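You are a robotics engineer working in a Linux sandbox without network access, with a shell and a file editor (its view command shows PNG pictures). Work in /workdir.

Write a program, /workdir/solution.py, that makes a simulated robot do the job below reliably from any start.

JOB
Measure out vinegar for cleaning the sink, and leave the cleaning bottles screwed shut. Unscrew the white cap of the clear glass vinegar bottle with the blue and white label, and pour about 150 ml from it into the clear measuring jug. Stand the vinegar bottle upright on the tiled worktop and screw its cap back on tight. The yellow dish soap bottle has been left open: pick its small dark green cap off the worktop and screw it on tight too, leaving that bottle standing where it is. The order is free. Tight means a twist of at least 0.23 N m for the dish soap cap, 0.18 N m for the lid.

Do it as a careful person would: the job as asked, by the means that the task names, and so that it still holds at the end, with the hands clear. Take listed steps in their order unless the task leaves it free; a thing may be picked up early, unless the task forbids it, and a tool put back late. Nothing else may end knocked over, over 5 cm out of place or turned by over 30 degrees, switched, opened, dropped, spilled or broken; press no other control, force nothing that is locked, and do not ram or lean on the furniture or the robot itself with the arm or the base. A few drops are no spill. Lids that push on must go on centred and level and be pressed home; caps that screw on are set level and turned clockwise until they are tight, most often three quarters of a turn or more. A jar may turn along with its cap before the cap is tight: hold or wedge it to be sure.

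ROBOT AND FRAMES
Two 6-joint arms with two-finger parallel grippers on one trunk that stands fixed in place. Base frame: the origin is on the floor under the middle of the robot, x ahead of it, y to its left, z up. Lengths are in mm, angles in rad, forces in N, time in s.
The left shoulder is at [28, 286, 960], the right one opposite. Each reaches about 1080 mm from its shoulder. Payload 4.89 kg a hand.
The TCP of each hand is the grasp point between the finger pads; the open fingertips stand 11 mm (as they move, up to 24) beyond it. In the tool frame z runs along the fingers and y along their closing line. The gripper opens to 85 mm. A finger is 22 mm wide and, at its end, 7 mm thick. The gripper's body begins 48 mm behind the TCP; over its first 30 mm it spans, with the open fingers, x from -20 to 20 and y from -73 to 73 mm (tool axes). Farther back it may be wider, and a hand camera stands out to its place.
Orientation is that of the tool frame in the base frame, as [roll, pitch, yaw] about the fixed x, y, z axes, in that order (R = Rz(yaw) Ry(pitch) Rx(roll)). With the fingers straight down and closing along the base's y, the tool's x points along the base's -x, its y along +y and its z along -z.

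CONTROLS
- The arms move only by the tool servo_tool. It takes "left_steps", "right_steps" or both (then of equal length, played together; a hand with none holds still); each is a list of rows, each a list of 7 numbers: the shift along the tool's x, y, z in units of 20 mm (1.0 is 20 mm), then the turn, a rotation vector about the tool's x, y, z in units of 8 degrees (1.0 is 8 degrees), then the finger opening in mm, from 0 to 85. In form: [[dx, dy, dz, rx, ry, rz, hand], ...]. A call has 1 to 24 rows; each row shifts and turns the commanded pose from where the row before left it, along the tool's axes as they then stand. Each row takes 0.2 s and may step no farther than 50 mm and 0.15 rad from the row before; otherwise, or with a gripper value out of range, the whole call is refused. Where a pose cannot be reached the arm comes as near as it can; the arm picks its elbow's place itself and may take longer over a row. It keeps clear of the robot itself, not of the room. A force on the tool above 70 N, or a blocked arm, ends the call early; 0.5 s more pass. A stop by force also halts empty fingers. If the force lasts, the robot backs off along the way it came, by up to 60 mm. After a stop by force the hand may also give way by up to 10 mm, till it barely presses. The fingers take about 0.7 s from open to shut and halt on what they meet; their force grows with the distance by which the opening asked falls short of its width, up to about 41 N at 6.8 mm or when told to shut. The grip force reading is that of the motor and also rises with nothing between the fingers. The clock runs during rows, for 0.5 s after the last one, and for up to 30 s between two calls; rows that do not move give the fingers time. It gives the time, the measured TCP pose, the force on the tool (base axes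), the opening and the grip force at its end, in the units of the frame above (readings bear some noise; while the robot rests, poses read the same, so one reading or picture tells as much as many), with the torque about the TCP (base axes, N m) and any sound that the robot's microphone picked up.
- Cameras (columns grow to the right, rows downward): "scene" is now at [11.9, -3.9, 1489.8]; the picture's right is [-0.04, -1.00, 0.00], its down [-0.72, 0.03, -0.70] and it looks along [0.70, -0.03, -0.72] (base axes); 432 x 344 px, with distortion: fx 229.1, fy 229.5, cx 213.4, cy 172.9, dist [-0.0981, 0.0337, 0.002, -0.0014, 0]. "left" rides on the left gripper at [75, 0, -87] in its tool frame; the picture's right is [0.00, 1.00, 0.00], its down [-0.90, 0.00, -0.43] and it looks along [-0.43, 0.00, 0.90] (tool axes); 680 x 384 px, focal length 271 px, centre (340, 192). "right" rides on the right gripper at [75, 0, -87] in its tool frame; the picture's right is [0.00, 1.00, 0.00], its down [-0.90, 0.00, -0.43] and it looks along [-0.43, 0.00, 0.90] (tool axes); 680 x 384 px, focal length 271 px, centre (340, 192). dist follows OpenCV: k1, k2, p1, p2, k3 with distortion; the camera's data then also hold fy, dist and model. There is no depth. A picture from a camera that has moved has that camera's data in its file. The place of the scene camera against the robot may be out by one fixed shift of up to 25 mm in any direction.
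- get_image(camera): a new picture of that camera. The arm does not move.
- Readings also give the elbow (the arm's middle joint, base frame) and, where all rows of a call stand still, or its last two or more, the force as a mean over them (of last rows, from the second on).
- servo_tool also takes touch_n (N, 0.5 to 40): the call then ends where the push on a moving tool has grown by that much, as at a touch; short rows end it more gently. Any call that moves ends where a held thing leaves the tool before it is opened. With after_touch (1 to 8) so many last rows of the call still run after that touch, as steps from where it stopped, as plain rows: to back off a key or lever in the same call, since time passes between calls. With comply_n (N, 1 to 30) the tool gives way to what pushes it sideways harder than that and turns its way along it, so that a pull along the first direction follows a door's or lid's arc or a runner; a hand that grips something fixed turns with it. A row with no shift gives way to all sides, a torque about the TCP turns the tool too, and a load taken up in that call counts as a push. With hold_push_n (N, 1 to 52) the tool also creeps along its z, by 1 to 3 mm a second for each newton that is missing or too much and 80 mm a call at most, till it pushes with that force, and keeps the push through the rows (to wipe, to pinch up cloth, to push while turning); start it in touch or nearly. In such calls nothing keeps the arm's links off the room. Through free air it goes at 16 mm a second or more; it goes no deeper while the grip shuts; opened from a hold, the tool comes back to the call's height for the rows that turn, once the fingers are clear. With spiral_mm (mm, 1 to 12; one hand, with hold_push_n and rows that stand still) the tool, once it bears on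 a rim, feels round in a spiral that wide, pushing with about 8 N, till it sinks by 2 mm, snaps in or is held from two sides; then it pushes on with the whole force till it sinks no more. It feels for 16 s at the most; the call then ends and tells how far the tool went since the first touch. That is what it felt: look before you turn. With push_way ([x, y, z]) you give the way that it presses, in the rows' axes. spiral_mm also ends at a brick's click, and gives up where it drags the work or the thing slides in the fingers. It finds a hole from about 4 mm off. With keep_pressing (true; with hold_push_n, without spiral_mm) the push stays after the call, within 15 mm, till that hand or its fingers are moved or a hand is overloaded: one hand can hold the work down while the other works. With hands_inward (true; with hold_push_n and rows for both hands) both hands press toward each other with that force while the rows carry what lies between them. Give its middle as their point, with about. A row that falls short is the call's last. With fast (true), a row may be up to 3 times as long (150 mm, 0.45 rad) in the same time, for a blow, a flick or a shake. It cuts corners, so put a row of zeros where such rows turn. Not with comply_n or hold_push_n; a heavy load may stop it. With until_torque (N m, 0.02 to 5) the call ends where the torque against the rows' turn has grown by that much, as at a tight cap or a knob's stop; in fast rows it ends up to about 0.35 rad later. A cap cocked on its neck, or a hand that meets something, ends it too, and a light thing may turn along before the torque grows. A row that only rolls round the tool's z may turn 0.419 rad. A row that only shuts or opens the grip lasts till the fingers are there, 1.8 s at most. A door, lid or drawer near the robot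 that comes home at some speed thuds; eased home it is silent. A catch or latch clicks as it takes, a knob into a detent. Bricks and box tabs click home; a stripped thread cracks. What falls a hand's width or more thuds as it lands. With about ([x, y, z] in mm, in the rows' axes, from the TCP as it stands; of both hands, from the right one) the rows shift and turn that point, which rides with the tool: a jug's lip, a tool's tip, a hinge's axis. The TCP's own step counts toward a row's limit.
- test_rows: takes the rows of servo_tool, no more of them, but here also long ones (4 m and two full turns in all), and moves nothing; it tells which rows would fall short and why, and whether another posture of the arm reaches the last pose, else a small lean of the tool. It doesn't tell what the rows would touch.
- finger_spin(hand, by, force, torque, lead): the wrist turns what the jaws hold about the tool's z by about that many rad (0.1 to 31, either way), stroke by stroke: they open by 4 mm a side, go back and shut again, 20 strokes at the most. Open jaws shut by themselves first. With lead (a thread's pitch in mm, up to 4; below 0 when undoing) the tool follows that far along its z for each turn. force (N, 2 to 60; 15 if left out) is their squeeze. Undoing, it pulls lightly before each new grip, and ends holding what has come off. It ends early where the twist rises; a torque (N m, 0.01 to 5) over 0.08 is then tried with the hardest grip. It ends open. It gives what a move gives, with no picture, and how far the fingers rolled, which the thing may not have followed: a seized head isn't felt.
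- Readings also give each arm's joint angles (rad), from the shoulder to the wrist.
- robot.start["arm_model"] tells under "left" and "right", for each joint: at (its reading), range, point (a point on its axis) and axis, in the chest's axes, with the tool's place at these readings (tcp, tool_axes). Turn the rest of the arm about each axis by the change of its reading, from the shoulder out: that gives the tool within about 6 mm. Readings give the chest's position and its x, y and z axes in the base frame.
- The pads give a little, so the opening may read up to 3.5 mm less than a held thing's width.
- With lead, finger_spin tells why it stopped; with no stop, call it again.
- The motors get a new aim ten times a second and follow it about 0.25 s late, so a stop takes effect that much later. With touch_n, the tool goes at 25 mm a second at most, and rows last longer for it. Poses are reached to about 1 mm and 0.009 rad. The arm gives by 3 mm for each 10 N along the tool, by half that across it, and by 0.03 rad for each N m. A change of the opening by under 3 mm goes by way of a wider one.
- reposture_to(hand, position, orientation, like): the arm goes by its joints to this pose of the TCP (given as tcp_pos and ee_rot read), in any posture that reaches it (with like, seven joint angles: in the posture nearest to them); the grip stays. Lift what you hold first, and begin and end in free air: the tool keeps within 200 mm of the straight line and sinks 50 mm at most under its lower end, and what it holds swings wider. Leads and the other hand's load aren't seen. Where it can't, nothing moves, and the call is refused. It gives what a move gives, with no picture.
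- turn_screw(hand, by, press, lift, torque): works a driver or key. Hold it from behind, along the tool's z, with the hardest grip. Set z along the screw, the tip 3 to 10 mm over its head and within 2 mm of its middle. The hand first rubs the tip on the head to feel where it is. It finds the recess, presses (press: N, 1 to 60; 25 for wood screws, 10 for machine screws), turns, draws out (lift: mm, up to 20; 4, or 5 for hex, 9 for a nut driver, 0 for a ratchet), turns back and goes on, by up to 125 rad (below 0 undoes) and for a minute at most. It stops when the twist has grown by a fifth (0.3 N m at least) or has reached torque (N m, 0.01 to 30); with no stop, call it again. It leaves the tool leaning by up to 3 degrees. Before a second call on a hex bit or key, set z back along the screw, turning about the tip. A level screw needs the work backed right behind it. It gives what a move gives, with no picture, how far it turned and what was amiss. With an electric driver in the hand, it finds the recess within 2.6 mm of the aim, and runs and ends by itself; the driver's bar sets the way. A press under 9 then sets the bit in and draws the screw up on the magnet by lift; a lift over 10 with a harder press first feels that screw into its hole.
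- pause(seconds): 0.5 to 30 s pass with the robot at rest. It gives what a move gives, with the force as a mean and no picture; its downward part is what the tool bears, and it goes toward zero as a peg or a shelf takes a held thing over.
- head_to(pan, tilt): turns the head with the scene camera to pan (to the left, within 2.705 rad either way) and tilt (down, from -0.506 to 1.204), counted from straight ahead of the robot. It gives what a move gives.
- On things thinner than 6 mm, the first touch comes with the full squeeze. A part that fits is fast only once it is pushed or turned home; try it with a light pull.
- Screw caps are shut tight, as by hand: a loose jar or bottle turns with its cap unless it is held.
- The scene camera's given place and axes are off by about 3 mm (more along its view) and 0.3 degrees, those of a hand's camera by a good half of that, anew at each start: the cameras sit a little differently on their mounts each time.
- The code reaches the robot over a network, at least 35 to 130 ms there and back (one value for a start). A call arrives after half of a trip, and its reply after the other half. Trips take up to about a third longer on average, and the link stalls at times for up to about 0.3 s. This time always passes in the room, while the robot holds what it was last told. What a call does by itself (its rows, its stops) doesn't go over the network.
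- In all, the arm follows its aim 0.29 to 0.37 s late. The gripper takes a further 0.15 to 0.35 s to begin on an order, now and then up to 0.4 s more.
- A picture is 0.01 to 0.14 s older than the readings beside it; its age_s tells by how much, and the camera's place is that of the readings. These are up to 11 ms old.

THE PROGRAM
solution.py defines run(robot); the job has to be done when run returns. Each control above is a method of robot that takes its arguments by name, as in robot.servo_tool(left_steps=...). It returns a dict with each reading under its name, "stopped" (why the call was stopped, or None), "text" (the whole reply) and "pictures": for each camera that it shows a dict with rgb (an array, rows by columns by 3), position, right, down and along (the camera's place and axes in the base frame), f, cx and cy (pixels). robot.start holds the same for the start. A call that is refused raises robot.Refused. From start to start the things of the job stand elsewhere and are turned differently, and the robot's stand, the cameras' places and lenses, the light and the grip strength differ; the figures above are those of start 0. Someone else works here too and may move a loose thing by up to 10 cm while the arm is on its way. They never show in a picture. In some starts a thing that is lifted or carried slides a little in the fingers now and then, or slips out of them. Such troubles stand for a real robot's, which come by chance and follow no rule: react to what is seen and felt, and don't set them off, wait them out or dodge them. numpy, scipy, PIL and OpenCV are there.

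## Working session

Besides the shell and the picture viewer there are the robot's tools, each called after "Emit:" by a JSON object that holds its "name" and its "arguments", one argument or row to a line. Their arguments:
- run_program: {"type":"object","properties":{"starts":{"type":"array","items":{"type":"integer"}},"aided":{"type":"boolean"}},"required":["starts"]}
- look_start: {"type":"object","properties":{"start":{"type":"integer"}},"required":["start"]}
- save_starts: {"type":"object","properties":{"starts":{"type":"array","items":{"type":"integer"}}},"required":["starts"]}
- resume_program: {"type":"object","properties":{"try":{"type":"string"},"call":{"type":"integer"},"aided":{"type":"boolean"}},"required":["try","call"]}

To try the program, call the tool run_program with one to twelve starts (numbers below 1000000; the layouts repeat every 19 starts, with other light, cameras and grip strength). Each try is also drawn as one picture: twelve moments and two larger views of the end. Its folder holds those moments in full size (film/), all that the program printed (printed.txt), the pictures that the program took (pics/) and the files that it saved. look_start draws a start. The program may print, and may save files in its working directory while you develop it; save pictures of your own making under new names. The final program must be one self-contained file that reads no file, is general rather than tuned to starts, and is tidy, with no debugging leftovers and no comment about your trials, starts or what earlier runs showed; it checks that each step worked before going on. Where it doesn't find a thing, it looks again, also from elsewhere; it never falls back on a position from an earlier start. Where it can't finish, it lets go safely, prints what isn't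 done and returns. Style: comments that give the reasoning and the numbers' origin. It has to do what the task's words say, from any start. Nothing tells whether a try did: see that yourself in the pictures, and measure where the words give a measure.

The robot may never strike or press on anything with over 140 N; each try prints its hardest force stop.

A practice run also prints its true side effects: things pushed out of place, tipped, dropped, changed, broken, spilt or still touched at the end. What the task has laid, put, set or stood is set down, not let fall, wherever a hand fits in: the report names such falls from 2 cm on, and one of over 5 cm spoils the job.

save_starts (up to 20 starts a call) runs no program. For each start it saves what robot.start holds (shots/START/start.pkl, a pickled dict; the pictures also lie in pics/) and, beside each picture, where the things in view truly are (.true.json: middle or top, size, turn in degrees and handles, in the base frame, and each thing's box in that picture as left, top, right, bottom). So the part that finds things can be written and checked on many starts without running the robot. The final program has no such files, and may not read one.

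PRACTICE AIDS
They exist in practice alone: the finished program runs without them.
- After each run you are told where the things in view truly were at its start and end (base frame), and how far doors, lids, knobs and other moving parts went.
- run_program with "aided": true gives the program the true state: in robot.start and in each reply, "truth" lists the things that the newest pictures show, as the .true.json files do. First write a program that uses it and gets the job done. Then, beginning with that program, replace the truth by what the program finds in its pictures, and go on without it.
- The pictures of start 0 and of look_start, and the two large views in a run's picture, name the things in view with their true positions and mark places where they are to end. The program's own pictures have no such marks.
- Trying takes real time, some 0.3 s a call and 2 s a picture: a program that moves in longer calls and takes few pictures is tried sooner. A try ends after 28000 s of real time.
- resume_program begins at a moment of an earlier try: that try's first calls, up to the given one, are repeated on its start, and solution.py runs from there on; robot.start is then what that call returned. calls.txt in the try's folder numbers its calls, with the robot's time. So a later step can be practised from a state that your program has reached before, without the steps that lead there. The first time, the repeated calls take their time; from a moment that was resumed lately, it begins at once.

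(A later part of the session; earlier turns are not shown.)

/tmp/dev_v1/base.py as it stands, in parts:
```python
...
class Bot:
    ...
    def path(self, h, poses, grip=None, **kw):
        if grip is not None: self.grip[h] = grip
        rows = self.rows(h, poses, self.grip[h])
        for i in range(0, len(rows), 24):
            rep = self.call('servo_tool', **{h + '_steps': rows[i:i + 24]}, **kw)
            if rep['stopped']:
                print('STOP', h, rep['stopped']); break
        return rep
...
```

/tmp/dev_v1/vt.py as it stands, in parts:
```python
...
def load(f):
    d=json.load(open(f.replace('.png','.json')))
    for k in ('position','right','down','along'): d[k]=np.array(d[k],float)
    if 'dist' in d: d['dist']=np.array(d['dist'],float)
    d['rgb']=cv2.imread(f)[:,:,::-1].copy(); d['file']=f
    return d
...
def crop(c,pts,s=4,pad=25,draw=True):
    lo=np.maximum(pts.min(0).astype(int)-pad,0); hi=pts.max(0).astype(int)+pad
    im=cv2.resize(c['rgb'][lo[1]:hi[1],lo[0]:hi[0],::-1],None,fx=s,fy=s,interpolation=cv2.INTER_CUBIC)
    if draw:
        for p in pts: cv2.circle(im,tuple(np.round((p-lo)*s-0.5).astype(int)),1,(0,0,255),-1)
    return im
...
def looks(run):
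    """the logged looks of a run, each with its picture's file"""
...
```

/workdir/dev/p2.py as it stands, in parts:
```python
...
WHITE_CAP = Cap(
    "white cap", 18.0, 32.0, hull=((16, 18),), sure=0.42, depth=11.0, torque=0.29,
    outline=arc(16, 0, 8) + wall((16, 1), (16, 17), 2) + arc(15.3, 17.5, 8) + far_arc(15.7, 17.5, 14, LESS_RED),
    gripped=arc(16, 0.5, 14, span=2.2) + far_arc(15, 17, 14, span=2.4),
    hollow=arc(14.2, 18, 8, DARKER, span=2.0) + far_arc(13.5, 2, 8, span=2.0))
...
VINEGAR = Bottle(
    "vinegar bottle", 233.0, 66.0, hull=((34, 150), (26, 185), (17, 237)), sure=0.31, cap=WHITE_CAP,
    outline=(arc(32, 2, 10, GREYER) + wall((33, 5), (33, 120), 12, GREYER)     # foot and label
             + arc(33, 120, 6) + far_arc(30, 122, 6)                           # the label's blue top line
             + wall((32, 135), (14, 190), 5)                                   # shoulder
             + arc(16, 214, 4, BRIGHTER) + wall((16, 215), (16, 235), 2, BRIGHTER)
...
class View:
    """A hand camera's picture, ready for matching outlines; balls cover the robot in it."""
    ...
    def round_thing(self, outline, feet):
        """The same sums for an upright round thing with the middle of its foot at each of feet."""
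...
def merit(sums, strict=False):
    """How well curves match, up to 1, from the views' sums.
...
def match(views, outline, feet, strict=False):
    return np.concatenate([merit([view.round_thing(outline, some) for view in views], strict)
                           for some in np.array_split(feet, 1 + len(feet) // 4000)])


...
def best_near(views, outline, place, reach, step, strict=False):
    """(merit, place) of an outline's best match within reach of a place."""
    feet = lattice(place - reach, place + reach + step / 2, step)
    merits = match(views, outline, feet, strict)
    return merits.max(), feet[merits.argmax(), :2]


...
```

View /workdir/runs/023_start151/film.png

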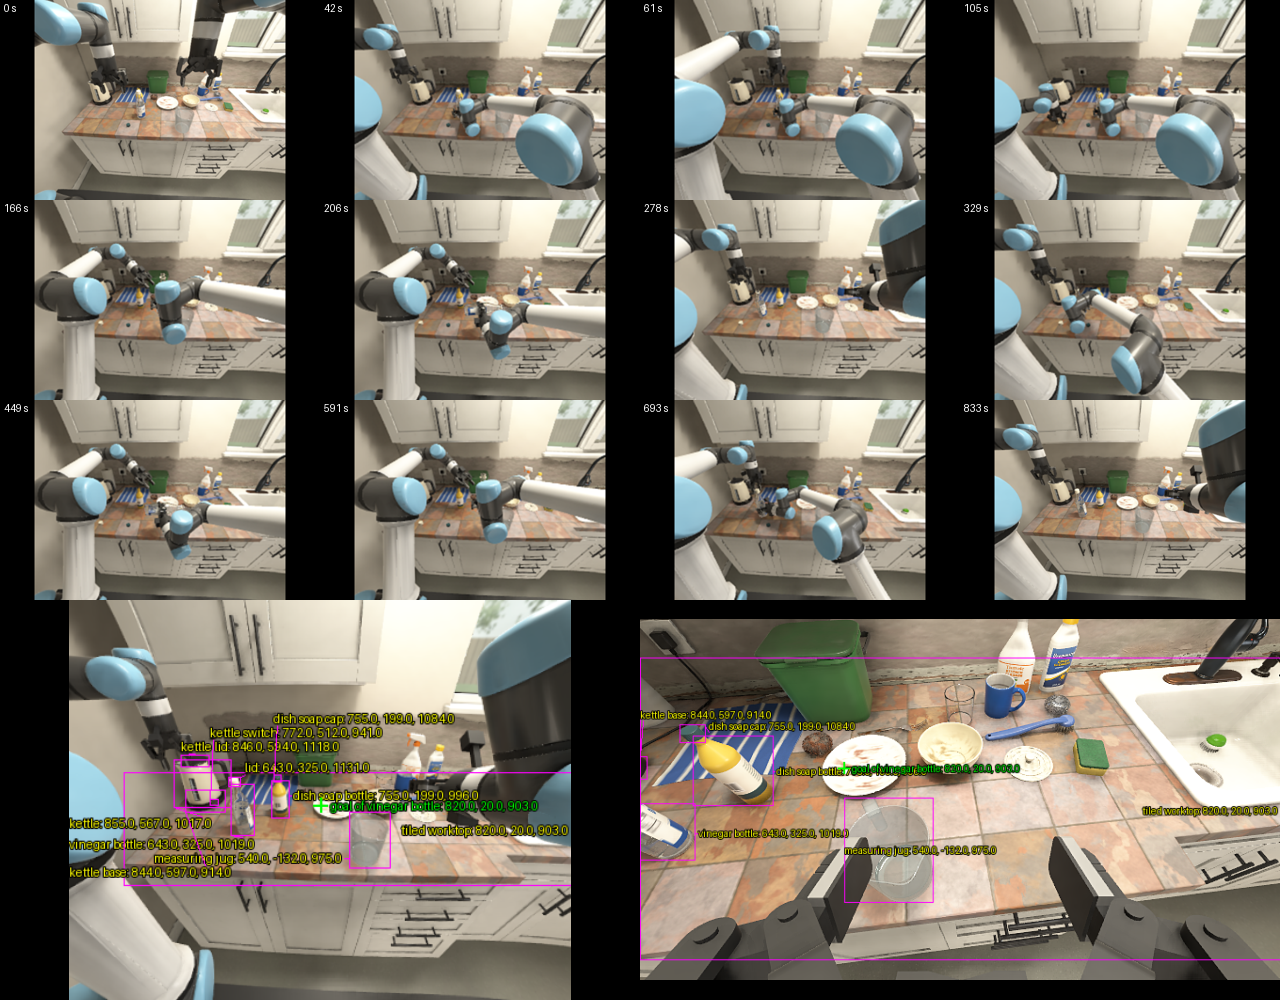

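```bash
cd /workdir && sed -n 78,140p runs/023_start150/calls.txt | tr '\n' ';' ; echo; ls runs/023_start150/pics | grep png | tr '\n' ' '; cat dev/log.py; grep -rl "broke the call" runs/*/printed.txt
```

```text
78 395.6 s servo_tool;79 397.7 s servo_tool;80 398.7 s servo_tool;81 401.5 s servo_tool;82 401.6 s get_image;83 405.6 s servo_tool;84 405.7 s get_image;85 408.8 s servo_tool;86 410.9 s servo_tool;87 411.8 s servo_tool;88 413.5 s servo_tool;89 418.9 s servo_tool;90 418.9 s get_image;91 424.5 s servo_tool;92 426.8 s servo_tool;93 426.9 s get_image;94 428.6 s servo_tool;95 429.9 s servo_tool;96 431.3 s servo_tool;97 434.3 s servo_tool;98 438.9 s servo_tool;99 443.4 s servo_tool;100 446.6 s servo_tool;101 449.7 s servo_tool;102 451.4 s servo_tool;103 452.7 s servo_tool;104 453.6 s servo_tool;105 456.3 s servo_tool;106 458.6 s servo_tool;107 462.2 s servo_tool;108 462.2 s get_image;109 466.8 s servo_tool;110 466.8 s get_image;111 467.2 s get_image;112 470.4 s servo_tool;113 470.5 s get_image;114 476.7 s servo_tool;115 478.9 s servo_tool;116 479.8 s servo_tool;117 481.1 s servo_tool;118 482.0 s servo_tool;119 484.2 s servo_tool;120 485.1 s servo_tool;121 490.6 s servo_tool;122 490.7 s get_image;123 496.2 s servo_tool;124 498.6 s servo_tool;125 498.6 s get_image;126 500.6 s servo_tool;127 501.9 s servo_tool;128 503.4 s servo_tool;129 505.7 s servo_tool;130 508.0 s servo_tool;131 516.2 s servo_tool;132 520.7 s servo_tool;133 524.3 s servo_tool;134 537.1 s finger_spin;135 538.2 s servo_tool;136 539.2 s servo_tool;137 541.5 s servo_tool;138 541.5 s get_image;139 547.1 s servo_tool;140 548.6 s servo_tool;
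000_left.png 000_right.png 000_scene.png 002_left.png 008_right.png 009_left.png 013_right.png 014_left.png 017_right.png 029_left.png 033_left.png 053_left.png 063_left.png 065_left.png 106_left.png 108_left.png 114_left.png 118_left.png 134_right.png 136_right.png 137_left.png 139_right.png 149_left.png 152_left.png 167_left.png 175_right.png 177_left.png 180_left.png 187_right.png 188_left.png 190_right.png 200_left.png 203_left.png 213_left.png 220_right.png 

# ======== development logging (not part of the final program)
import json, time, traceback
TN = {VINEGAR: 'vinegar bottle', SOAP: 'dish soap bottle', JUG: 'measuring jug', GREEN_CAP: 'dish soap cap', WHITE_CAP: 'lid'}
HOOKS = []
def run(robot):
    job = Job(robot); h = job.hands; truth = {}; S = dict(n=0, tag='start'); log = open('looks.jsonl', 'w')
    def tp(th):
        t = truth.get(TN[th])
        if not t: return None
        p = np.array(t['centre'][:2], float)
        return p - 15 * heading(math.radians(t['yaw']))[:2] if th is JUG else p
    def note(rep):
        for t in rep.get('truth') or []:
            old = truth.get(t['name'])
            if old and 'foot_top_z' in t and old['foot_top_z'][0] < 908 and t['foot_top_z'][0] < 908 and apart(old['centre'], t['centre']) > 8:
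                print('MOVED', S['n'], t['name'], old['centre'], t['centre'])
            truth[t['name']] = t
    note(robot.start); call = h.call
    def logged(control, **kw):
        rep = call(control, **kw); S['n'] += 1; note(rep)
        extra = [l for l in rep['text'].split('\n') if not l.startswith(('left_', 'right_', 'left joints', 'right joints', 'chest', 'head', 'time_s', 'taken'))]
        if extra: print('   >>', S['n'], h.reading['time_s'], control, [e[:100] for e in extra])
        if control == 'get_image':
            log.write(json.dumps(dict(tag=S['tag'], cam=kw['camera'], n=S['n'], truth=truth, pose={k: [x.tolist() for x in h.pose(k)] for k in OTHER}, width={k: h.width(k) for k in OTHER},
                places={t.name: list(map(float, p)) for t, p in job.room.places.items()})) + '\n'); log.flush()
        return rep
    h.call = logged
    def wrap(obj, name, after=None, tag=False):
        f = getattr(obj, name)
        def g(*a, **k):
            old = S['tag']
            if tag:
                S['tag'] = name + ''.join('_' + TN[x] for x in a if isinstance(x, Thing)); print('==', S['n'], h.reading['time_s'], S['tag'])
            try: r = f(*a, **k)
            finally: S['tag'] = old
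            if after: after(r, *a, **k)
            return r
        setattr(obj, name, g)
    for name in 'survey search grasp unscrew pour pick_up turn_over lay_down seat_cap tighten_cap recover'.split(): wrap(job, name, tag=True)
    G = globals(); ba = G['best_among']
    def best(*a):
        S['best'] = ba(*a); return S['best']
    G['best_among'] = best
    def loc(r, th, views, anywhere=False, refine=True):
        m, p = S['best']; t = tp(th); k = job.room.places.get(th)
        if refine or k is p: print('  ', 'loc' if refine else 'SHIFTED', S['n'], th.name, len(views), r, round(m, 2), p.round(1), '' if t is None else f'err {(p - t).round(1)}', (job.room.handle and round(math.degrees(job.room.handle)), truth.get(TN[JUG], {}).get('yaw')) if th is JUG else '')
    wrap(job.eyes, 'locate', loc)
    def fit(r, b, views):
        t = tp(b); print('   top', b.name, r[0], np.round(r[1], 1).tolist(), '' if t is None else f'err {(np.mean(r[1], 0) - t).round(1)}', [[round(float(best_near([v], o, r[1][i], 6, 1, o is b.open_top)[0]), 2) for i, v in enumerate(views)] for o in (b.open_top, b.shut_top)])
    wrap(job.eyes, 'fit_top', fit)
    def reach(r, cap, view):
        t = truth.get(TN[cap]); S['reach'] = r; p, R = h.pose('left')
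        print('   reach', r, round(match([view], cap.gripped, (p + r * R[:, 2])[None])[0], 2), t and (R.T @ (np.array(t['centre']) - p) + [0, 0, cap.height / 2]).round(1))
    wrap(job.eyes, 'cap_reach', reach)
    wrap(job, 'seat_cap', lambda r: print('   sunk', round(TOP + job.bottle.height + S['reach'] - h.pose('left')[0][2], 1), (h.pose('left')[0][:2] - job.room.places[job.bottle]).round(1)))
    wrap(job, 'weigh', lambda r, s: print('   weigh', s, round(job.tilt, 1), round(job.poured), job.full_weight))
    wrap(job, 'survey', lambda r: print('   worktop', job.room.front, job.room.left_end, truth.get('tiled worktop', {}).get('top')))
    wrap(h, 'spin', lambda r, *a, **k: print('   roll', h.roll('left'), h.width('left')))
    wrap(job.room, 'side_grasps', lambda r, b, without=(): without or print('   grasp', b.name, np.round(r[:1], 2)))
    wrap(job.room, 'vinegar_place', lambda r, *a: print('   place', r))
    wrap(job.room, 'cap_place', lambda r, *a: print('   capplace', r[0]))
    wrap(job.eyes, 'upside_down', lambda r, cap, v: print('   hollow', r, round(best_near([v], cap.hollow, job.room.places[cap], 1.0, 0.5, True)[0], 2), truth.get(TN[cap], {}).get('tilt')))
    wrap(job.room, 'pouring_way', lambda r, *a: print('   way', r))
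    for hook in HOOKS: hook(job, S, truth)
    t0 = time.process_time()
    try: job.run()
    except Exception: print('CRASH', traceback.format_exc()[-900:])
    print('cpu', round(time.process_time() - t0), 'calls', S['n'], 'time', h.reading['time_s'])
    print(' ' * 2500)
runs/023_start151/printed.txt
```

View /workdir/runs/023_start150/film.png

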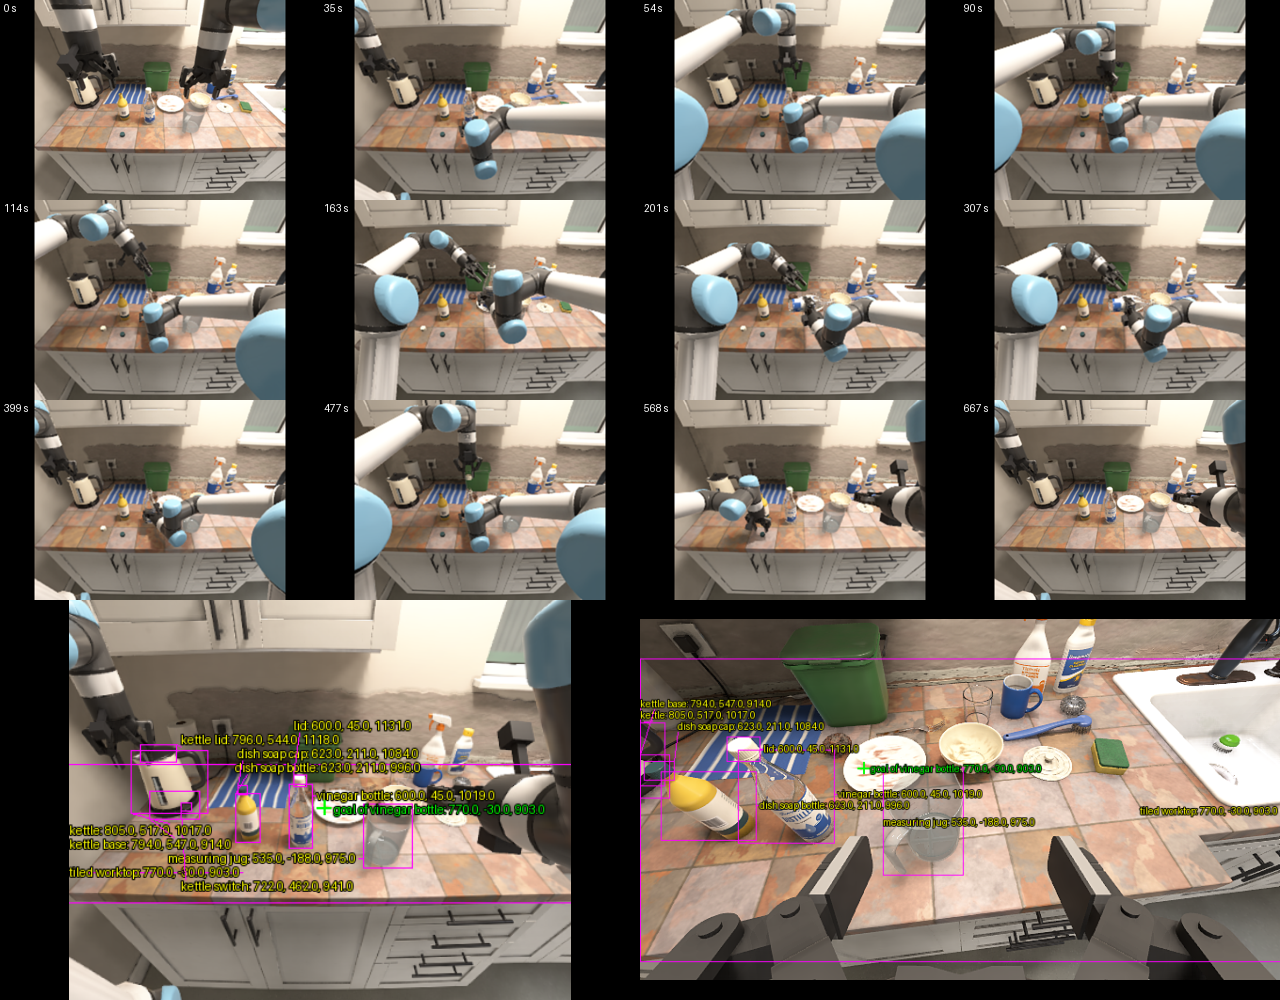

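```bash
cd /workdir && cp solution.py dev/final_v1.py && cat > solution.py <<'E'
import numpy as np
from scipy.spatial.transform import Rotation
def run(robot):
    s=robot.start
    print(s['text'][:900])
    r=robot.get_image(camera='left')
    r2=robot.pause(seconds=0.5)
    p=np.array(r2['left_tcp_pos']); R=Rotation.from_euler('xyz',r2['left_ee_rot']).as_matrix()
    print(p, r2['left_ee_rot'], r2['left_grip_width'])
    for t in r['truth']:
        if t['name'] in ('lid','vinegar bottle'):
            print(t); print('in tool', (R.T@(np.array(t['centre'])-p)).round(1))
E
```

```text
(no output)
```

Emit:
{"name": "resume_program", "arguments": {
  "try": "023_start150",
  "call": 97,
  "aided": true
}}

```text
start 150: the program ran to its end; ended at 436 s after 2 calls; force stops 0; side effects: vinegar is still touched; vinegar/cap is still touched; picture: runs/024_start150/film.png
truly, at the start (base frame, mm): vinegar bottle middle [596.0, 52.0, 1019.0], turned -77.0 degrees; measuring jug middle [535.0, -188.0, 975.0], turned 142.0 degrees; tiled worktop top [770.0, -30.0, 903.0], turned -90.0 degrees; dish soap bottle middle [622.0, 214.0, 996.0], turned 171.0 degrees; lid middle [596.0, 52.0, 1130.0], turned -77.0 degrees; dish soap cap middle [480.0, 200.0, 911.0], turned -90.0 degrees
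truly, at the end (base frame, mm): vinegar bottle middle [599.0, 47.0, 1019.0], turned -62.0 degrees; measuring jug middle [535.0, -188.0, 975.0], turned 142.0 degrees; tiled worktop top [770.0, -30.0, 903.0], turned -90.0 degrees; dish soap bottle middle [622.0, 214.0, 996.0], turned 171.0 degrees; lid middle [596.0, 50.0, 1145.0], turned -128.0 degrees; dish soap cap middle [480.0, 200.0, 911.0], turned -90.0 degrees; side plate middle [760.0, -90.0, 913.0], turned -90.0 degrees; worn rusty scourer middle [845.0, 40.0, 920.0], turned -50.0 degrees; fork middle [895.0, -150.0, 914.0], turned -88.0 degrees; cereal bowl middle [750.0, -300.0, 937.0], turned -90.0 degrees; dish cloth middle [919.0, 259.0, 904.0], its own corners [[761.0, 415.0, 904.0], [764.0, 112.0, 905.0], [1068.0, 109.0, 904.0], [1065.0, 411.0, 906.0]], 100% lying open; food waste caddy middle [1015.0, 10.0, 997.0], turned -90.0 degrees; food waste caddy lid middle [1014.0, 10.0, 1098.0], turned to -0.0 degrees (shut 0.0, open 108.0); kettle switch middle [722.0, 462.0, 941.0], turned to 0.0 degrees (shut 0.0, open 14.0)
truly, parts that move: kettle lid turns from 0 (shut) to 82 (open) degrees: -0 at the start, -0 to -0 on the way, -0 at the end; kettle switch turns from 0 (shut) to 14 (open) degrees: 0 at the start, 0 to 0 on the way, 0 at the end; food waste caddy lid turns from 0 (shut) to 108 (open) degrees: -0 at the start, -0 to -0 on the way, -0 at the end
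time_s: 434.3
left_tcp_pos: [598.0, 47.7, 1159.5]
left_ee_rot: [3.142, -0.004, -0.845]
left_ft_force: [-0.2, -0.2, 0.4]
left_moment: [-0.01, -0.04, -0.02]
left_grip_width: 30.9
left_gripper_force: 28.0
left_joint angles: [0.398, 0.361, 0.0, 1.098, 1.461, 1.569, 2.697]
left_elbow: [196.4, 356.2, 1358.0]
right_tcp_pos: [597.8, 46.5, 985.7]
right_ee_rot: [3.133, -1.37, 0.508]
right_ft_force: [-0.2, 0.5, 0.6]
right_moment: [0.0, -0.01, 0.01]
right_grip_width: 65.3
right_gripper_force: 27.9
right_joint angles: [0.539, 0.387, 0.0, 1.784, 0.4, -1.611, 0.007]
right_elbow: [192.2, -332.4, 1353.1]
left joints allow a turn about the tool's z of: [5.76, -0.349]
chest position: [-0.0, -0.1, 960.0]
chest axes: [[1.0, 0.0, 0.0], [0.0, 1.0, 0.0], [0.0, 0.0, 1.0]]
head pan, tilt: [-0.005, 0.635]
stopped in row 13 (left hand): the force on the tool changed by as much as was asked; the commanded pose now l
[ 598.    47.7 1159.5] [3.14, -0.002, -0.845] 30.9
{'name': 'vinegar bottle', 'centre': [599.0, 47.0, 1019.0], 'size': [66.0, 66.0, 233.0], 'yaw': -62.0, 'tilt': 0, 'foot_top_z': [903.0, 1136.0]}
in tool [  0.9  -0.5 140.5]
{'name': 'lid', 'centre': [596.0, 50.0, 1145.0], 'size': [32.0, 32.0, 18.0], 'yaw': -128.0, 'tilt': 0, 'foot_top_z': [1136.0, 1154.0]}
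in tool [-3.1 -0.1 14.5]
```

Emit:
{"name": "resume_program", "arguments": {
  "try": "023_start150",
  "call": 93,
  "aided": true
}}

```text
start 150: the program ran to its end; ended at 428 s after 2 calls; force stops 0; side effects: vinegar is still touched; vinegar/cap is still touched; picture: runs/025_start150/film.png
truly, at the start (base frame, mm): vinegar bottle middle [596.0, 52.0, 1019.0], turned -77.0 degrees; measuring jug middle [535.0, -188.0, 975.0], turned 142.0 degrees; tiled worktop top [770.0, -30.0, 903.0], turned -90.0 degrees; dish soap bottle middle [622.0, 214.0, 996.0], turned 171.0 degrees; lid middle [596.0, 52.0, 1130.0], turned -77.0 degrees; dish soap cap middle [480.0, 200.0, 911.0], turned -90.0 degrees
truly, at the end (base frame, mm): vinegar bottle middle [599.0, 47.0, 1019.0], turned -62.0 degrees; measuring jug middle [535.0, -188.0, 975.0], turned 142.0 degrees; tiled worktop top [770.0, -30.0, 903.0], turned -90.0 degrees; dish soap bottle middle [622.0, 214.0, 996.0], turned 171.0 degrees; lid middle [595.0, 50.0, 1194.0], turned -128.0 degrees; dish soap cap middle [480.0, 200.0, 911.0], turned -90.0 degrees; side plate middle [760.0, -90.0, 913.0], turned -90.0 degrees; worn rusty scourer middle [845.0, 40.0, 920.0], turned -50.0 degrees; fork middle [895.0, -150.0, 914.0], turned -88.0 degrees; cereal bowl middle [750.0, -300.0, 937.0], turned -90.0 degrees; dish cloth middle [919.0, 259.0, 904.0], its own corners [[761.0, 415.0, 904.0], [764.0, 112.0, 905.0], [1068.0, 109.0, 904.0], [1065.0, 411.0, 906.0]], 100% lying open; food waste caddy middle [1015.0, 10.0, 997.0], turned -90.0 degrees; food waste caddy lid middle [1014.0, 10.0, 1098.0], turned to -0.0 degrees (shut 0.0, open 108.0); kettle switch middle [722.0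, 462.0, 941.0], turned to 0.0 degrees (shut 0.0, open 14.0)
truly, parts that move: kettle lid turns from 0 (shut) to 82 (open) degrees: -0 at the start, -0 to -0 on the way, -0 at the end; kettle switch turns from 0 (shut) to 14 (open) degrees: 0 at the start, 0 to 0 on the way, 0 at the end; food waste caddy lid turns from 0 (shut) to 108 (open) degrees: -0 at the start, -0 to -0 on the way, -0 at the end
taken
[ 597.7   47.5 1208.7] [3.14, -0.005, -0.847] 31.3
{'name': 'vinegar bottle', 'centre': [599.0, 47.0, 1019.0], 'size': [66.0, 66.0, 233.0], 'yaw': -62.0, 'tilt': 0, 'foot_top_z': [903.0, 1136.0]}
in tool [  0.3  -0.9 189.7]
{'name': 'lid', 'centre': [595.0, 50.0, 1194.0], 'size': [32.0, 32.0, 18.0], 'yaw': -128.0, 'tilt': 0, 'foot_top_z': [1185.0, 1204.0]}
in tool [-3.7  0.3 14.7]
```

```bash
cd /workdir && cat > /tmp/c.py <<'E'
from PIL import Image
d='runs/023_start150/pics/'
ims=[Image.open(d+f).crop((250,130,430,290)).resize((540,480),Image.BICUBIC) for f in ('108_left.png','114_left.png','118_left.png','152_left.png')]
m=Image.new('RGB',(1080,960))
for i,im in enumerate(ims): m.paste(im,((i%2)*540,(i//2)*480))
m.save('/tmp/m.png')
E
python /tmp/c.py; cat runs/023_start150/pics/118_left.json
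```

```text
{"position": [646.9, -8.0, 1296.1], "right": [-0.7484, -0.6632, 0.0029], "down": [-0.599, 0.6778, 0.4264], "along": [-0.2847, 0.3173, -0.9045], "f": 271.3, "cx": 340.0, "cy": 192.0, "age_s": 0.024}
```

View /tmp/m.png

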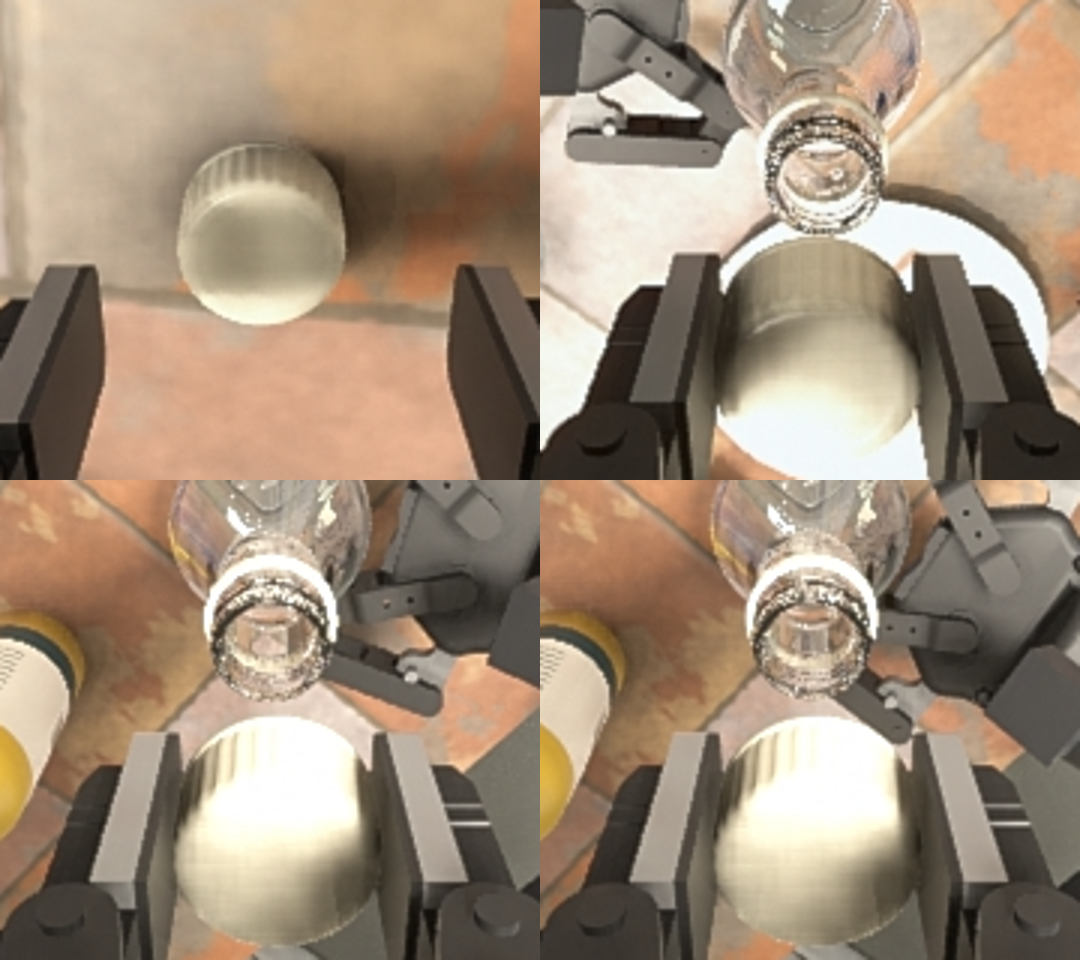

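```bash
cd /workdir && cat > /tmp/c.py <<'E'
import sys, json, numpy as np
sys.path.insert(0,'dev')
import final_v1 as S
from PIL import Image
from scipy.spatial.transform import Rotation
d='runs/023_start150/pics/'
for n in ('114','118','149','152'):
    j=json.load(open(d+n+'_left.json')); j['rgb']=np.array(Image.open(d+n+'_left.png').convert('RGB'))
    v=S.View(j,np.zeros((0,4)),np.zeros(3))
    right,down,along=map(np.array,(j['right'],j['down'],j['along']))
    a=np.arcsin(0.43)
    y=right; z=-np.sin(a)*down+np.cos(a)*along; 
    z=np.array([0,0,-1.]); y=y-z*(y@z); y/=np.linalg.norm(y); x=np.cross(y,z); R=np.column_stack([x,y,z])
    p=v.eye-R@S.CAMERA_IN_TOOL
    if n=='118': print('est',p); p=np.array([597.7,47.5,1208.7]); R=Rotation.from_euler('xyz',[3.14,-0.005,-0.847]).as_matrix(); print('cam in tool',R.T@(v.eye-p))
    rs=np.arange(-2,38,.5)
    for dx in (-6,-4,-2,0,2,4,6):
        m=S.match([v],S.WHITE_CAP.gripped,p+dx*R[:,0]+np.outer(rs,R[:,2]))
        print(n,dx,rs[m.argmax()],m.max().round(2),end=' | ')
    print()
    print(S.best_near([v],S.VINEGAR.open_top,np.array([598.,47]),10,.25,True))
E
python /tmp/c.py; cat runs/024_start150/printed.txt | tail -8 | cut -c1-400
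```

```text
114 -6 28.0 0.32 | 114 -4 25.5 0.49 | 114 -2 22.5 0.55 | 114 0 20.0 0.49 | 114 2 15.0 0.41 | 114 4 12.5 0.38 | 114 6 8.5 0.3 | 
(np.float64(0.42467431041332965), array([598.75,  48.5 ]))
est [ 597.15842814   48.13177379 1209.1       ]
cam in tool [ 7.46039724e+01  2.71771825e-02 -8.70281366e+01]
118 -6 28.5 0.28 | 118 -4 26.0 0.33 | 118 -2 23.5 0.34 | 118 0 36.5 0.29 | 118 2 29.5 0.29 | 118 4 26.5 0.31 | 118 6 24.0 0.29 | 
(np.float64(0.5452239379882813), array([598.75,  45.5 ]))
149 -6 28.0 0.42 | 149 -4 25.5 0.56 | 149 -2 23.0 0.6 | 149 0 20.5 0.52 | 149 2 15.5 0.41 | 149 4 11.5 0.36 | 149 6 15.5 0.33 | 
(np.float64(0.4261047348652975), array([598.75,  47.5 ]))
152 -6 28.5 0.26 | 152 -4 26.0 0.32 | 152 -2 24.0 0.35 | 152 0 21.5 0.32 | 152 2 19.5 0.29 | 152 4 17.5 0.24 | 152 6 22.5 0.23 | 
(np.float64(0.5360150146484375), array([599.  ,  44.25]))
chest axes: [[1.0, 0.0, 0.0], [0.0, 1.0, 0.0], [0.0, 0.0, 1.0]]
head pan, tilt: [-0.005, 0.635]
stopped in row 13 (left hand): the force on the tool changed by as much as was asked; the commanded pose now l
[ 598.    47.7 1159.5] [3.14, -0.002, -0.845] 30.9
{'name': 'vinegar bottle', 'centre': [599.0, 47.0, 1019.0], 'size': [66.0, 66.0, 233.0], 'yaw': -62.0, 'tilt': 0, 'foot_top_z': [903.0, 1136.0]}
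in tool [  0.9  -0.5 140.5]
{'name': 'lid', 'centre': [596.0, 50.0, 1145.0], 'size': [32.0, 32.0, 18.0], 'yaw': -128.0, 'tilt': 0, 'foot_top_z': [1136.0, 1154.0]}
in tool [-3.1 -0.1 14.5]
```

```bash
cd /workdir && cp dev/final_v1.py solution.py && ls runs | tr '\n' ' ' | cut -c1-1500; echo; cat > dev/capeval.py <<'E'
import sys, json, glob, os, numpy as np
sys.path.insert(0,'dev')
import final_v1 as S
from PIL import Image
rs=np.arange(-2,38,.5); dxs=np.arange(-8,8.1,.5)
for d in sorted(glob.glob('runs/*/looks.jsonl')):
    d=os.path.dirname(d)
    L=[json.loads(l) for l in open(d+'/looks.jsonl')]
    pics=sorted(f for f in glob.glob(d+'/pics/*.png') if not os.path.basename(f).startswith('000'))
    if len(pics)!=len(L): print(d,'mismatch',len(pics),len(L)); continue
    idx=[i for i,l in enumerate(L) if l['tag'].startswith('seat_cap')]
    for a,b in zip(idx[::2],idx[1::2]):
        cap=S.WHITE_CAP if L[b]['width']['left']>29 else S.GREEN_CAP
        sums=[]
        for i in (a,b):
            j=json.load(open(pics[i][:-4]+'.json')); j['rgb']=np.array(Image.open(pics[i]).convert('RGB'))
            v=S.View(j,np.zeros((0,4)),np.zeros(3)); p,R=map(np.array,L[i]['pose']['left'])
            X,Z=np.meshgrid(dxs,rs,indexing='ij')
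            sums.append(v.round_thing(cap.gripped,p+np.outer(X.ravel(),R[:,0])+np.outer(Z.ravel(),R[:,2])))
        m1=S.merit(sums[1:]).reshape(X.shape); m2=S.merit(sums).reshape(X.shape); k=len(dxs)//2
        t=L[b]['truth'].get('lid' if cap is S.WHITE_CAP else 'dish soap cap')
        tt='' if not t else (R.T@(np.array(t['centre'])-p)+[0,0,cap.height/2]).round(1)
        i,jj=np.unravel_index(m2.argmax(),m2.shape)
        print(d[5:],cap.name[0],'one %.1f %.2f two %.1f %.2f joint %.1f %.1f %.2f'%(rs[m1[k].argmax()],m1[k].max(),rs[m2[k].argmax()],m2[k].max(),dxs[i],rs[jj],m2.max()),tt)
E
OMP_NUM_THREADS=1 python dev/capeval.py > /tmp/capeval.txt; wc -l /tmp/capeval.txt; grep '\[' /tmp/capeval.txt | tail -70
```

```text
002_start0 003_start0 004_start0 005_start0 006_start0 007_start1 007_start16 007_start3 008_start21 008_start26 009_start21 009_start26 010_start42 010_start43 010_start44 010_start46 010_start47 010_start48 010_start49 010_start51 010_start52 010_start56 011_start57 011_start69 012_start58 012_start59 012_start72 012_start73 012_start74 012_start88 013_start57 013_start76 013_start95 014_start73 014_start76 015_start100 015_start101 015_start102 015_start103 015_start104 015_start105 015_start106 015_start107 015_start108 015_start109 015_start110 015_start111 016_start105 017_start105 018_start104 019_start105 019_start112 019_start113 019_start114 019_start115 019_start116 019_start117 019_start118 019_start124 019_start127 019_start128 019_start130 020_start114 021_start131 021_start135 021_start138 021_start141 022_start149 023_start150 023_start151 023_start152 023_start153 023_start154 023_start155 023_start156 023_start157 023_start158 023_start159 023_start160 023_start161 024_start150 025_start150 

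73 /tmp/capeval.txt
011_start57 w one 23.5 0.59 two 23.5 0.49 joint 0.5 23.0 0.49 [ 0.   0.5 20.6]
011_start57 g one 27.0 0.67 two 26.5 0.54 joint -2.5 29.5 0.57 [-1.2 -0.3 25.9]
011_start69 w one 24.5 0.59 two 24.5 0.44 joint 0.5 24.0 0.45 [ 0.6  0.1 21.1]
014_start73 w one 20.0 0.45 two 20.0 0.34 joint -4.5 25.0 0.48 [-3.  -0.3 24.1]
014_start73 g one 24.0 0.46 two 24.5 0.52 joint -4.0 29.5 0.61 [-0.7  0.5 27. ]
014_start76 w one 24.5 0.40 two 23.5 0.46 joint 1.0 22.0 0.47 [-0.6  0.  25.3]
014_start76 g one 26.5 0.36 two 25.0 0.49 joint 4.0 20.5 0.52 [ 1.5  0.3 24.7]
021_start131 w one 24.5 0.48 two 24.0 0.42 joint -1.5 26.0 0.44 [-1.1 -0.1 24.9]
021_start131 g one 28.5 0.58 two 27.5 0.50 joint 2.0 25.0 0.53 [ 1.3 -0.3 24.9]
021_start135 w one 24.5 0.30 two 24.5 0.30 joint -2.5 28.0 0.32 [-2.4  0.1 25.9]
021_start135 g one 27.0 0.41 two 27.5 0.50 joint -2.0 30.5 0.51 [-0.9  0.2 26. ]
021_start138 w one 23.5 0.42 two 24.0 0.35 joint -1.5 26.0 0.37 [-1.1 -0.2 26.4]
021_start138 g one 24.0 0.61 two 24.0 0.49 joint -1.5 26.0 0.51 [-0.5  0.5 25.6]
021_start141 w one 19.5 0.24 two 23.0 0.35 joint -0.5 23.5 0.35 [-1.3 -0.2 21.7]
021_start141 g one 24.5 0.30 two 24.0 0.53 joint 0.0 24.0 0.53 [-0.6  0.3 25.2]
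022_start149 w one 26.5 0.53 two 25.0 0.41 joint -1.5 27.0 0.42 [-0.8 -0.2 25.5]
022_start149 g one 28.0 0.62 two 27.0 0.60 joint 0.5 26.5 0.60 [ 0.6 -0.1 25. ]
```

```bash
cd /workdir && grep -v '\[' /tmp/capeval.txt; grep -h -E "^   (reach|sunk)|spiral|felt" runs/019_*/printed.txt runs/015_*/printed.txt | cut -c1-130 | paste -sd' ' | fold -w 220 | head -40
```

```text
012_start58 w one 27.0 0.36 two 26.0 0.41 joint 2.0 23.0 0.44 
012_start58 g one 29.5 0.43 two 30.5 0.55 joint 0.5 30.0 0.55 
012_start59 w one 10.5 0.26 two 8.0 0.35 joint -0.5 9.0 0.35 
012_start59 g one 2.0 0.25 two 20.0 0.33 joint -2.0 22.5 0.35 
012_start72 w one 18.5 0.57 two 17.5 0.56 joint 0.0 17.5 0.56 
012_start72 g one 24.5 0.64 two 23.5 0.63 joint 1.5 21.5 0.65 
012_start73 g one 25.5 0.54 two 26.5 0.60 joint -2.0 29.0 0.65 
012_start74 w one 21.5 0.40 two 22.0 0.42 joint -1.5 23.5 0.43 
012_start74 g one 28.0 0.48 two 27.5 0.56 joint 0.0 27.5 0.56 
012_start88 g one 24.5 0.49 two 24.5 0.61 joint -2.5 28.0 0.65 
015_start100 w one 25.0 0.26 two 23.5 0.23 joint -7.0 32.0 0.36 
015_start100 g one 24.0 0.25 two 24.0 0.34 joint -2.0 26.5 0.36 
015_start101 w one 24.0 0.59 two 23.5 0.53 joint -0.5 24.5 0.54 
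015_start101 g one 25.5 0.64 two 24.5 0.66 joint 0.5 24.0 0.66 
015_start102 w one 24.0 0.37 two 23.0 0.34 joint 1.5 21.5 0.35 
015_start102 g one 26.5 0.43 two 26.5 0.45 joint 2.0 23.5 0.47 
015_start103 w one 22.5 0.32 two 23.0 0.45 joint -2.0 26.0 0.48 
015_start103 g one 24.5 0.50 two 23.5 0.62 joint -1.5 25.5 0.65 
015_start104 w one 20.5 0.30 two 21.0 0.32 joint -5.0 30.0 0.64 
015_start104 g one 20.5 0.48 two 21.0 0.36 joint -3.5 29.5 0.38 
015_start106 w one 23.0 0.49 two 23.5 0.40 joint -3.0 27.0 0.51 
015_start106 g one 26.5 0.57 two 26.5 0.68 joint -0.5 27.0 0.69 
015_start107 w one 24.5 0.41 two 24.5 0.47 joint -3.5 29.0 0.61 
015_start107 g one 23.5 0.53 two 24.0 0.60 joint -4.0 29.0 0.69 
015_start108 w one 24.5 0.57 two 24.5 0.57 joint -1.0 26.0 0.59 
015_start108 g one 24.0 0.61 two 24.5 0.70 joint -1.0 26.0 0.71 
015_start109 w one 29.0 0.61 two 28.5 0.53 joint 1.0 27.0 0.56 
015_start109 g one 31.0 0.71 two 30.0 0.65 joint 2.0 27.5 0.72 
015_start110 w one 22.0 0.56 two 22.0 0.53 joint -2.0 24.0 0.59 
015_start110 g one 25.0 0.67 two 24.5 0.67 joint -0.5 25.0 0.67 
015_start111 w one 21.5 0.48 two 21.5 0.39 joint -3.5 25.5 0.50 
015_start111 g one 24.0 0.51 two 23.5 0.52 joint -2.5 26.5 0.57 
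019_start105 w one 21.5 0.52 two 21.0 0.45 joint -2.0 23.5 0.49 
019_start105 g one 23.0 0.67 two 21.5 0.63 joint -1.5 23.5 0.65 
019_start112 w one 24.5 0.54 two 24.5 0.46 joint 0.5 24.0 0.46 
019_start112 g one 27.5 0.58 two 27.0 0.66 joint 1.5 25.0 0.68 
019_start113 w one 25.5 0.29 two 24.5 0.29 joint -5.5 31.0 0.34 
019_start113 g one 26.5 0.40 two 25.0 0.45 joint -7.0 33.5 0.47 
019_start114 w one 17.5 0.33 two 20.5 0.35 joint -3.5 25.5 0.50 
019_start114 g one 21.5 0.45 two 22.5 0.48 joint -3.5 27.0 0.62 
019_start115 w one 21.5 0.55 two 21.0 0.43 joint -2.5 24.0 0.49 
019_start115 g one 22.0 0.68 two 22.0 0.60 joint -3.5 26.5 0.68 
019_start116 w one 22.5 0.51 two 22.0 0.39 joint -1.0 23.0 0.40 
019_start116 g one 23.5 0.63 two 23.0 0.63 joint 0.0 23.0 0.63 
019_start117 w one 24.5 0.58 two 23.5 0.54 joint 0.0 23.5 0.54 
019_start117 g one 24.5 0.61 two 24.0 0.67 joint -0.5 24.5 0.68 
019_start118 w one 22.5 0.52 two 22.5 0.52 joint -2.0 24.5 0.60 
019_start118 g one 23.5 0.60 two 24.5 0.67 joint -0.5 25.0 0.68 
019_start124 w one 23.5 0.49 two 23.5 0.55 joint -1.5 25.5 0.58 
019_start124 g one 24.5 0.69 two 24.5 0.70 joint -0.5 25.0 0.71 
019_start127 w one 27.5 0.39 two 27.0 0.52 joint -0.5 27.5 0.53 
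019_start127 g one 28.0 0.37 two 27.0 0.52 joint 0.0 27.0 0.52 
019_start128 w one 25.5 0.36 two 25.0 0.35 joint -2.5 28.0 0.38 
019_start128 g one 26.0 0.39 two 24.0 0.43 joint -1.5 26.0 0.43 
019_start130 w one 21.0 0.51 two 21.5 0.40 joint -1.0 23.0 0.41 
019_start130 g one 25.5 0.59 two 26.0 0.56 joint 0.5 25.5 0.56 
   reach 21.0 0.6 None    sunk 9.5 [-1.8  0.1]    reach 22.0 0.72 None    sunk 9.8 [-0.6  0.5]    reach 21.0 0.46 None    sunk 7.6 [ 0.3 -1.1]    reach 24.0 0.54 None    sunk 8.5 [-0.1  0.1]    reach 25.5 0.47 None    su
nk 11.0 [ 1.1 -0.6]    reach 26.0 0.63 None    sunk 10.5 [ 0.1 -0. ]    reach 20.0 0.48 None    sunk 6.4 [ 1.8 -3. ]    reach 21.0 0.51 None    sunk 5.4 [ 1.  -1.1]    reach 22.5 0.59 None    sunk 9.1 [-0.6 -0.6]    reac
h 23.5 0.72 None    sunk 8.0 [1.2 0.4]    reach 22.0 0.55 None    sunk 8.3 [-1.3 -0. ]    reach 24.0 0.58 None    sunk 8.6 [-0.4  0.5]    reach 24.0 0.58 None    sunk 9.6 [-0.5  1. ]    reach 25.0 0.65 None    sunk 9.7 [
-0.8  0.2]    reach 21.0 0.57 None    sunk 7.1 [ 0.5 -0.9]    reach 23.5 0.61 None    sunk 7.2 [ 0.6 -0.2]    reach 21.5 0.63 None    sunk 7.9 [-0.2 -0.8]    reach 23.0 0.71 None    sunk 7.6 [-0.1  0.2]    reach 24.5 0.5
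3 None    sunk 11.2 [-0.8 -0. ]    reach 24.5 0.55 None    sunk 9.0 [0.4 0. ]    reach 24.5 0.59 None    sunk 10.5 [-0.9 -0.6]    reach 25.0 0.64 None    sunk 10.0 [0.2 0.6]    reach 19.0 0.6 None    sunk 6.0 [ 2.7 -0.9]
    reach 23.5 0.68 None    sunk 7.8 [ 0.3 -0.5]    reach 22.0 0.53 None    sunk 8.5 [ 1.  -2.8]    reach 23.0 0.49 None    sunk 7.8 [ 2.1 -0.3]    reach 23.0 0.54 None    sunk 9.3 [-2.2 -0.1]    reach 25.0 0.61 None    
sunk 8.9 [-0.2  0.3]    reach 20.5 0.57 None    sunk 8.3 [ 0.2 -0.2]    reach 23.5 0.62 None    sunk 8.5 [-0.1  0.6]    reach 22.0 0.4 None    sunk 9.1 [ 1.9 -0.4]    reach 23.5 0.65 None    sunk 8.0 [-0.4  0.1]    reach
 22.5 0.36 None    sunk 7.5 [ 0.7 -4.2]    reach 19.5 0.51 None    sunk 7.8 [ 0.2 -0.2]    reach 21.0 0.5 None    sunk 7.9 [ 1.2 -2.1]    reach 24.5 0.64 None    sunk 7.0 [0.9 0.2]    reach 23.5 0.57 None    sunk 8.5 [ 0
.1 -1.2]    reach 23.0 0.64 None    sunk 7.0 [1.3 0.8]    reach 21.0 0.53 None    sunk 7.3 [ 2.5 -2.3]    reach 21.5 0.54 None    sunk 6.4 [0.9 0.3]    reach 24.5 0.65 None    sunk 10.2 [-0.2  0.5]    reach 27.0 0.74 Non
e    sunk 10.0 [-0.1  0.4]    reach 22.5 0.59 None    sunk 8.8 [ 0.5 -0.5]    reach 25.5 0.67 None    sunk 9.5 [-1.   1.3]    reach 22.5 0.58 None    sunk 9.0 [ 4.2 -0.9]    reach 25.0 0.65 None    sunk 9.2 [-1.1 -0.6]
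```

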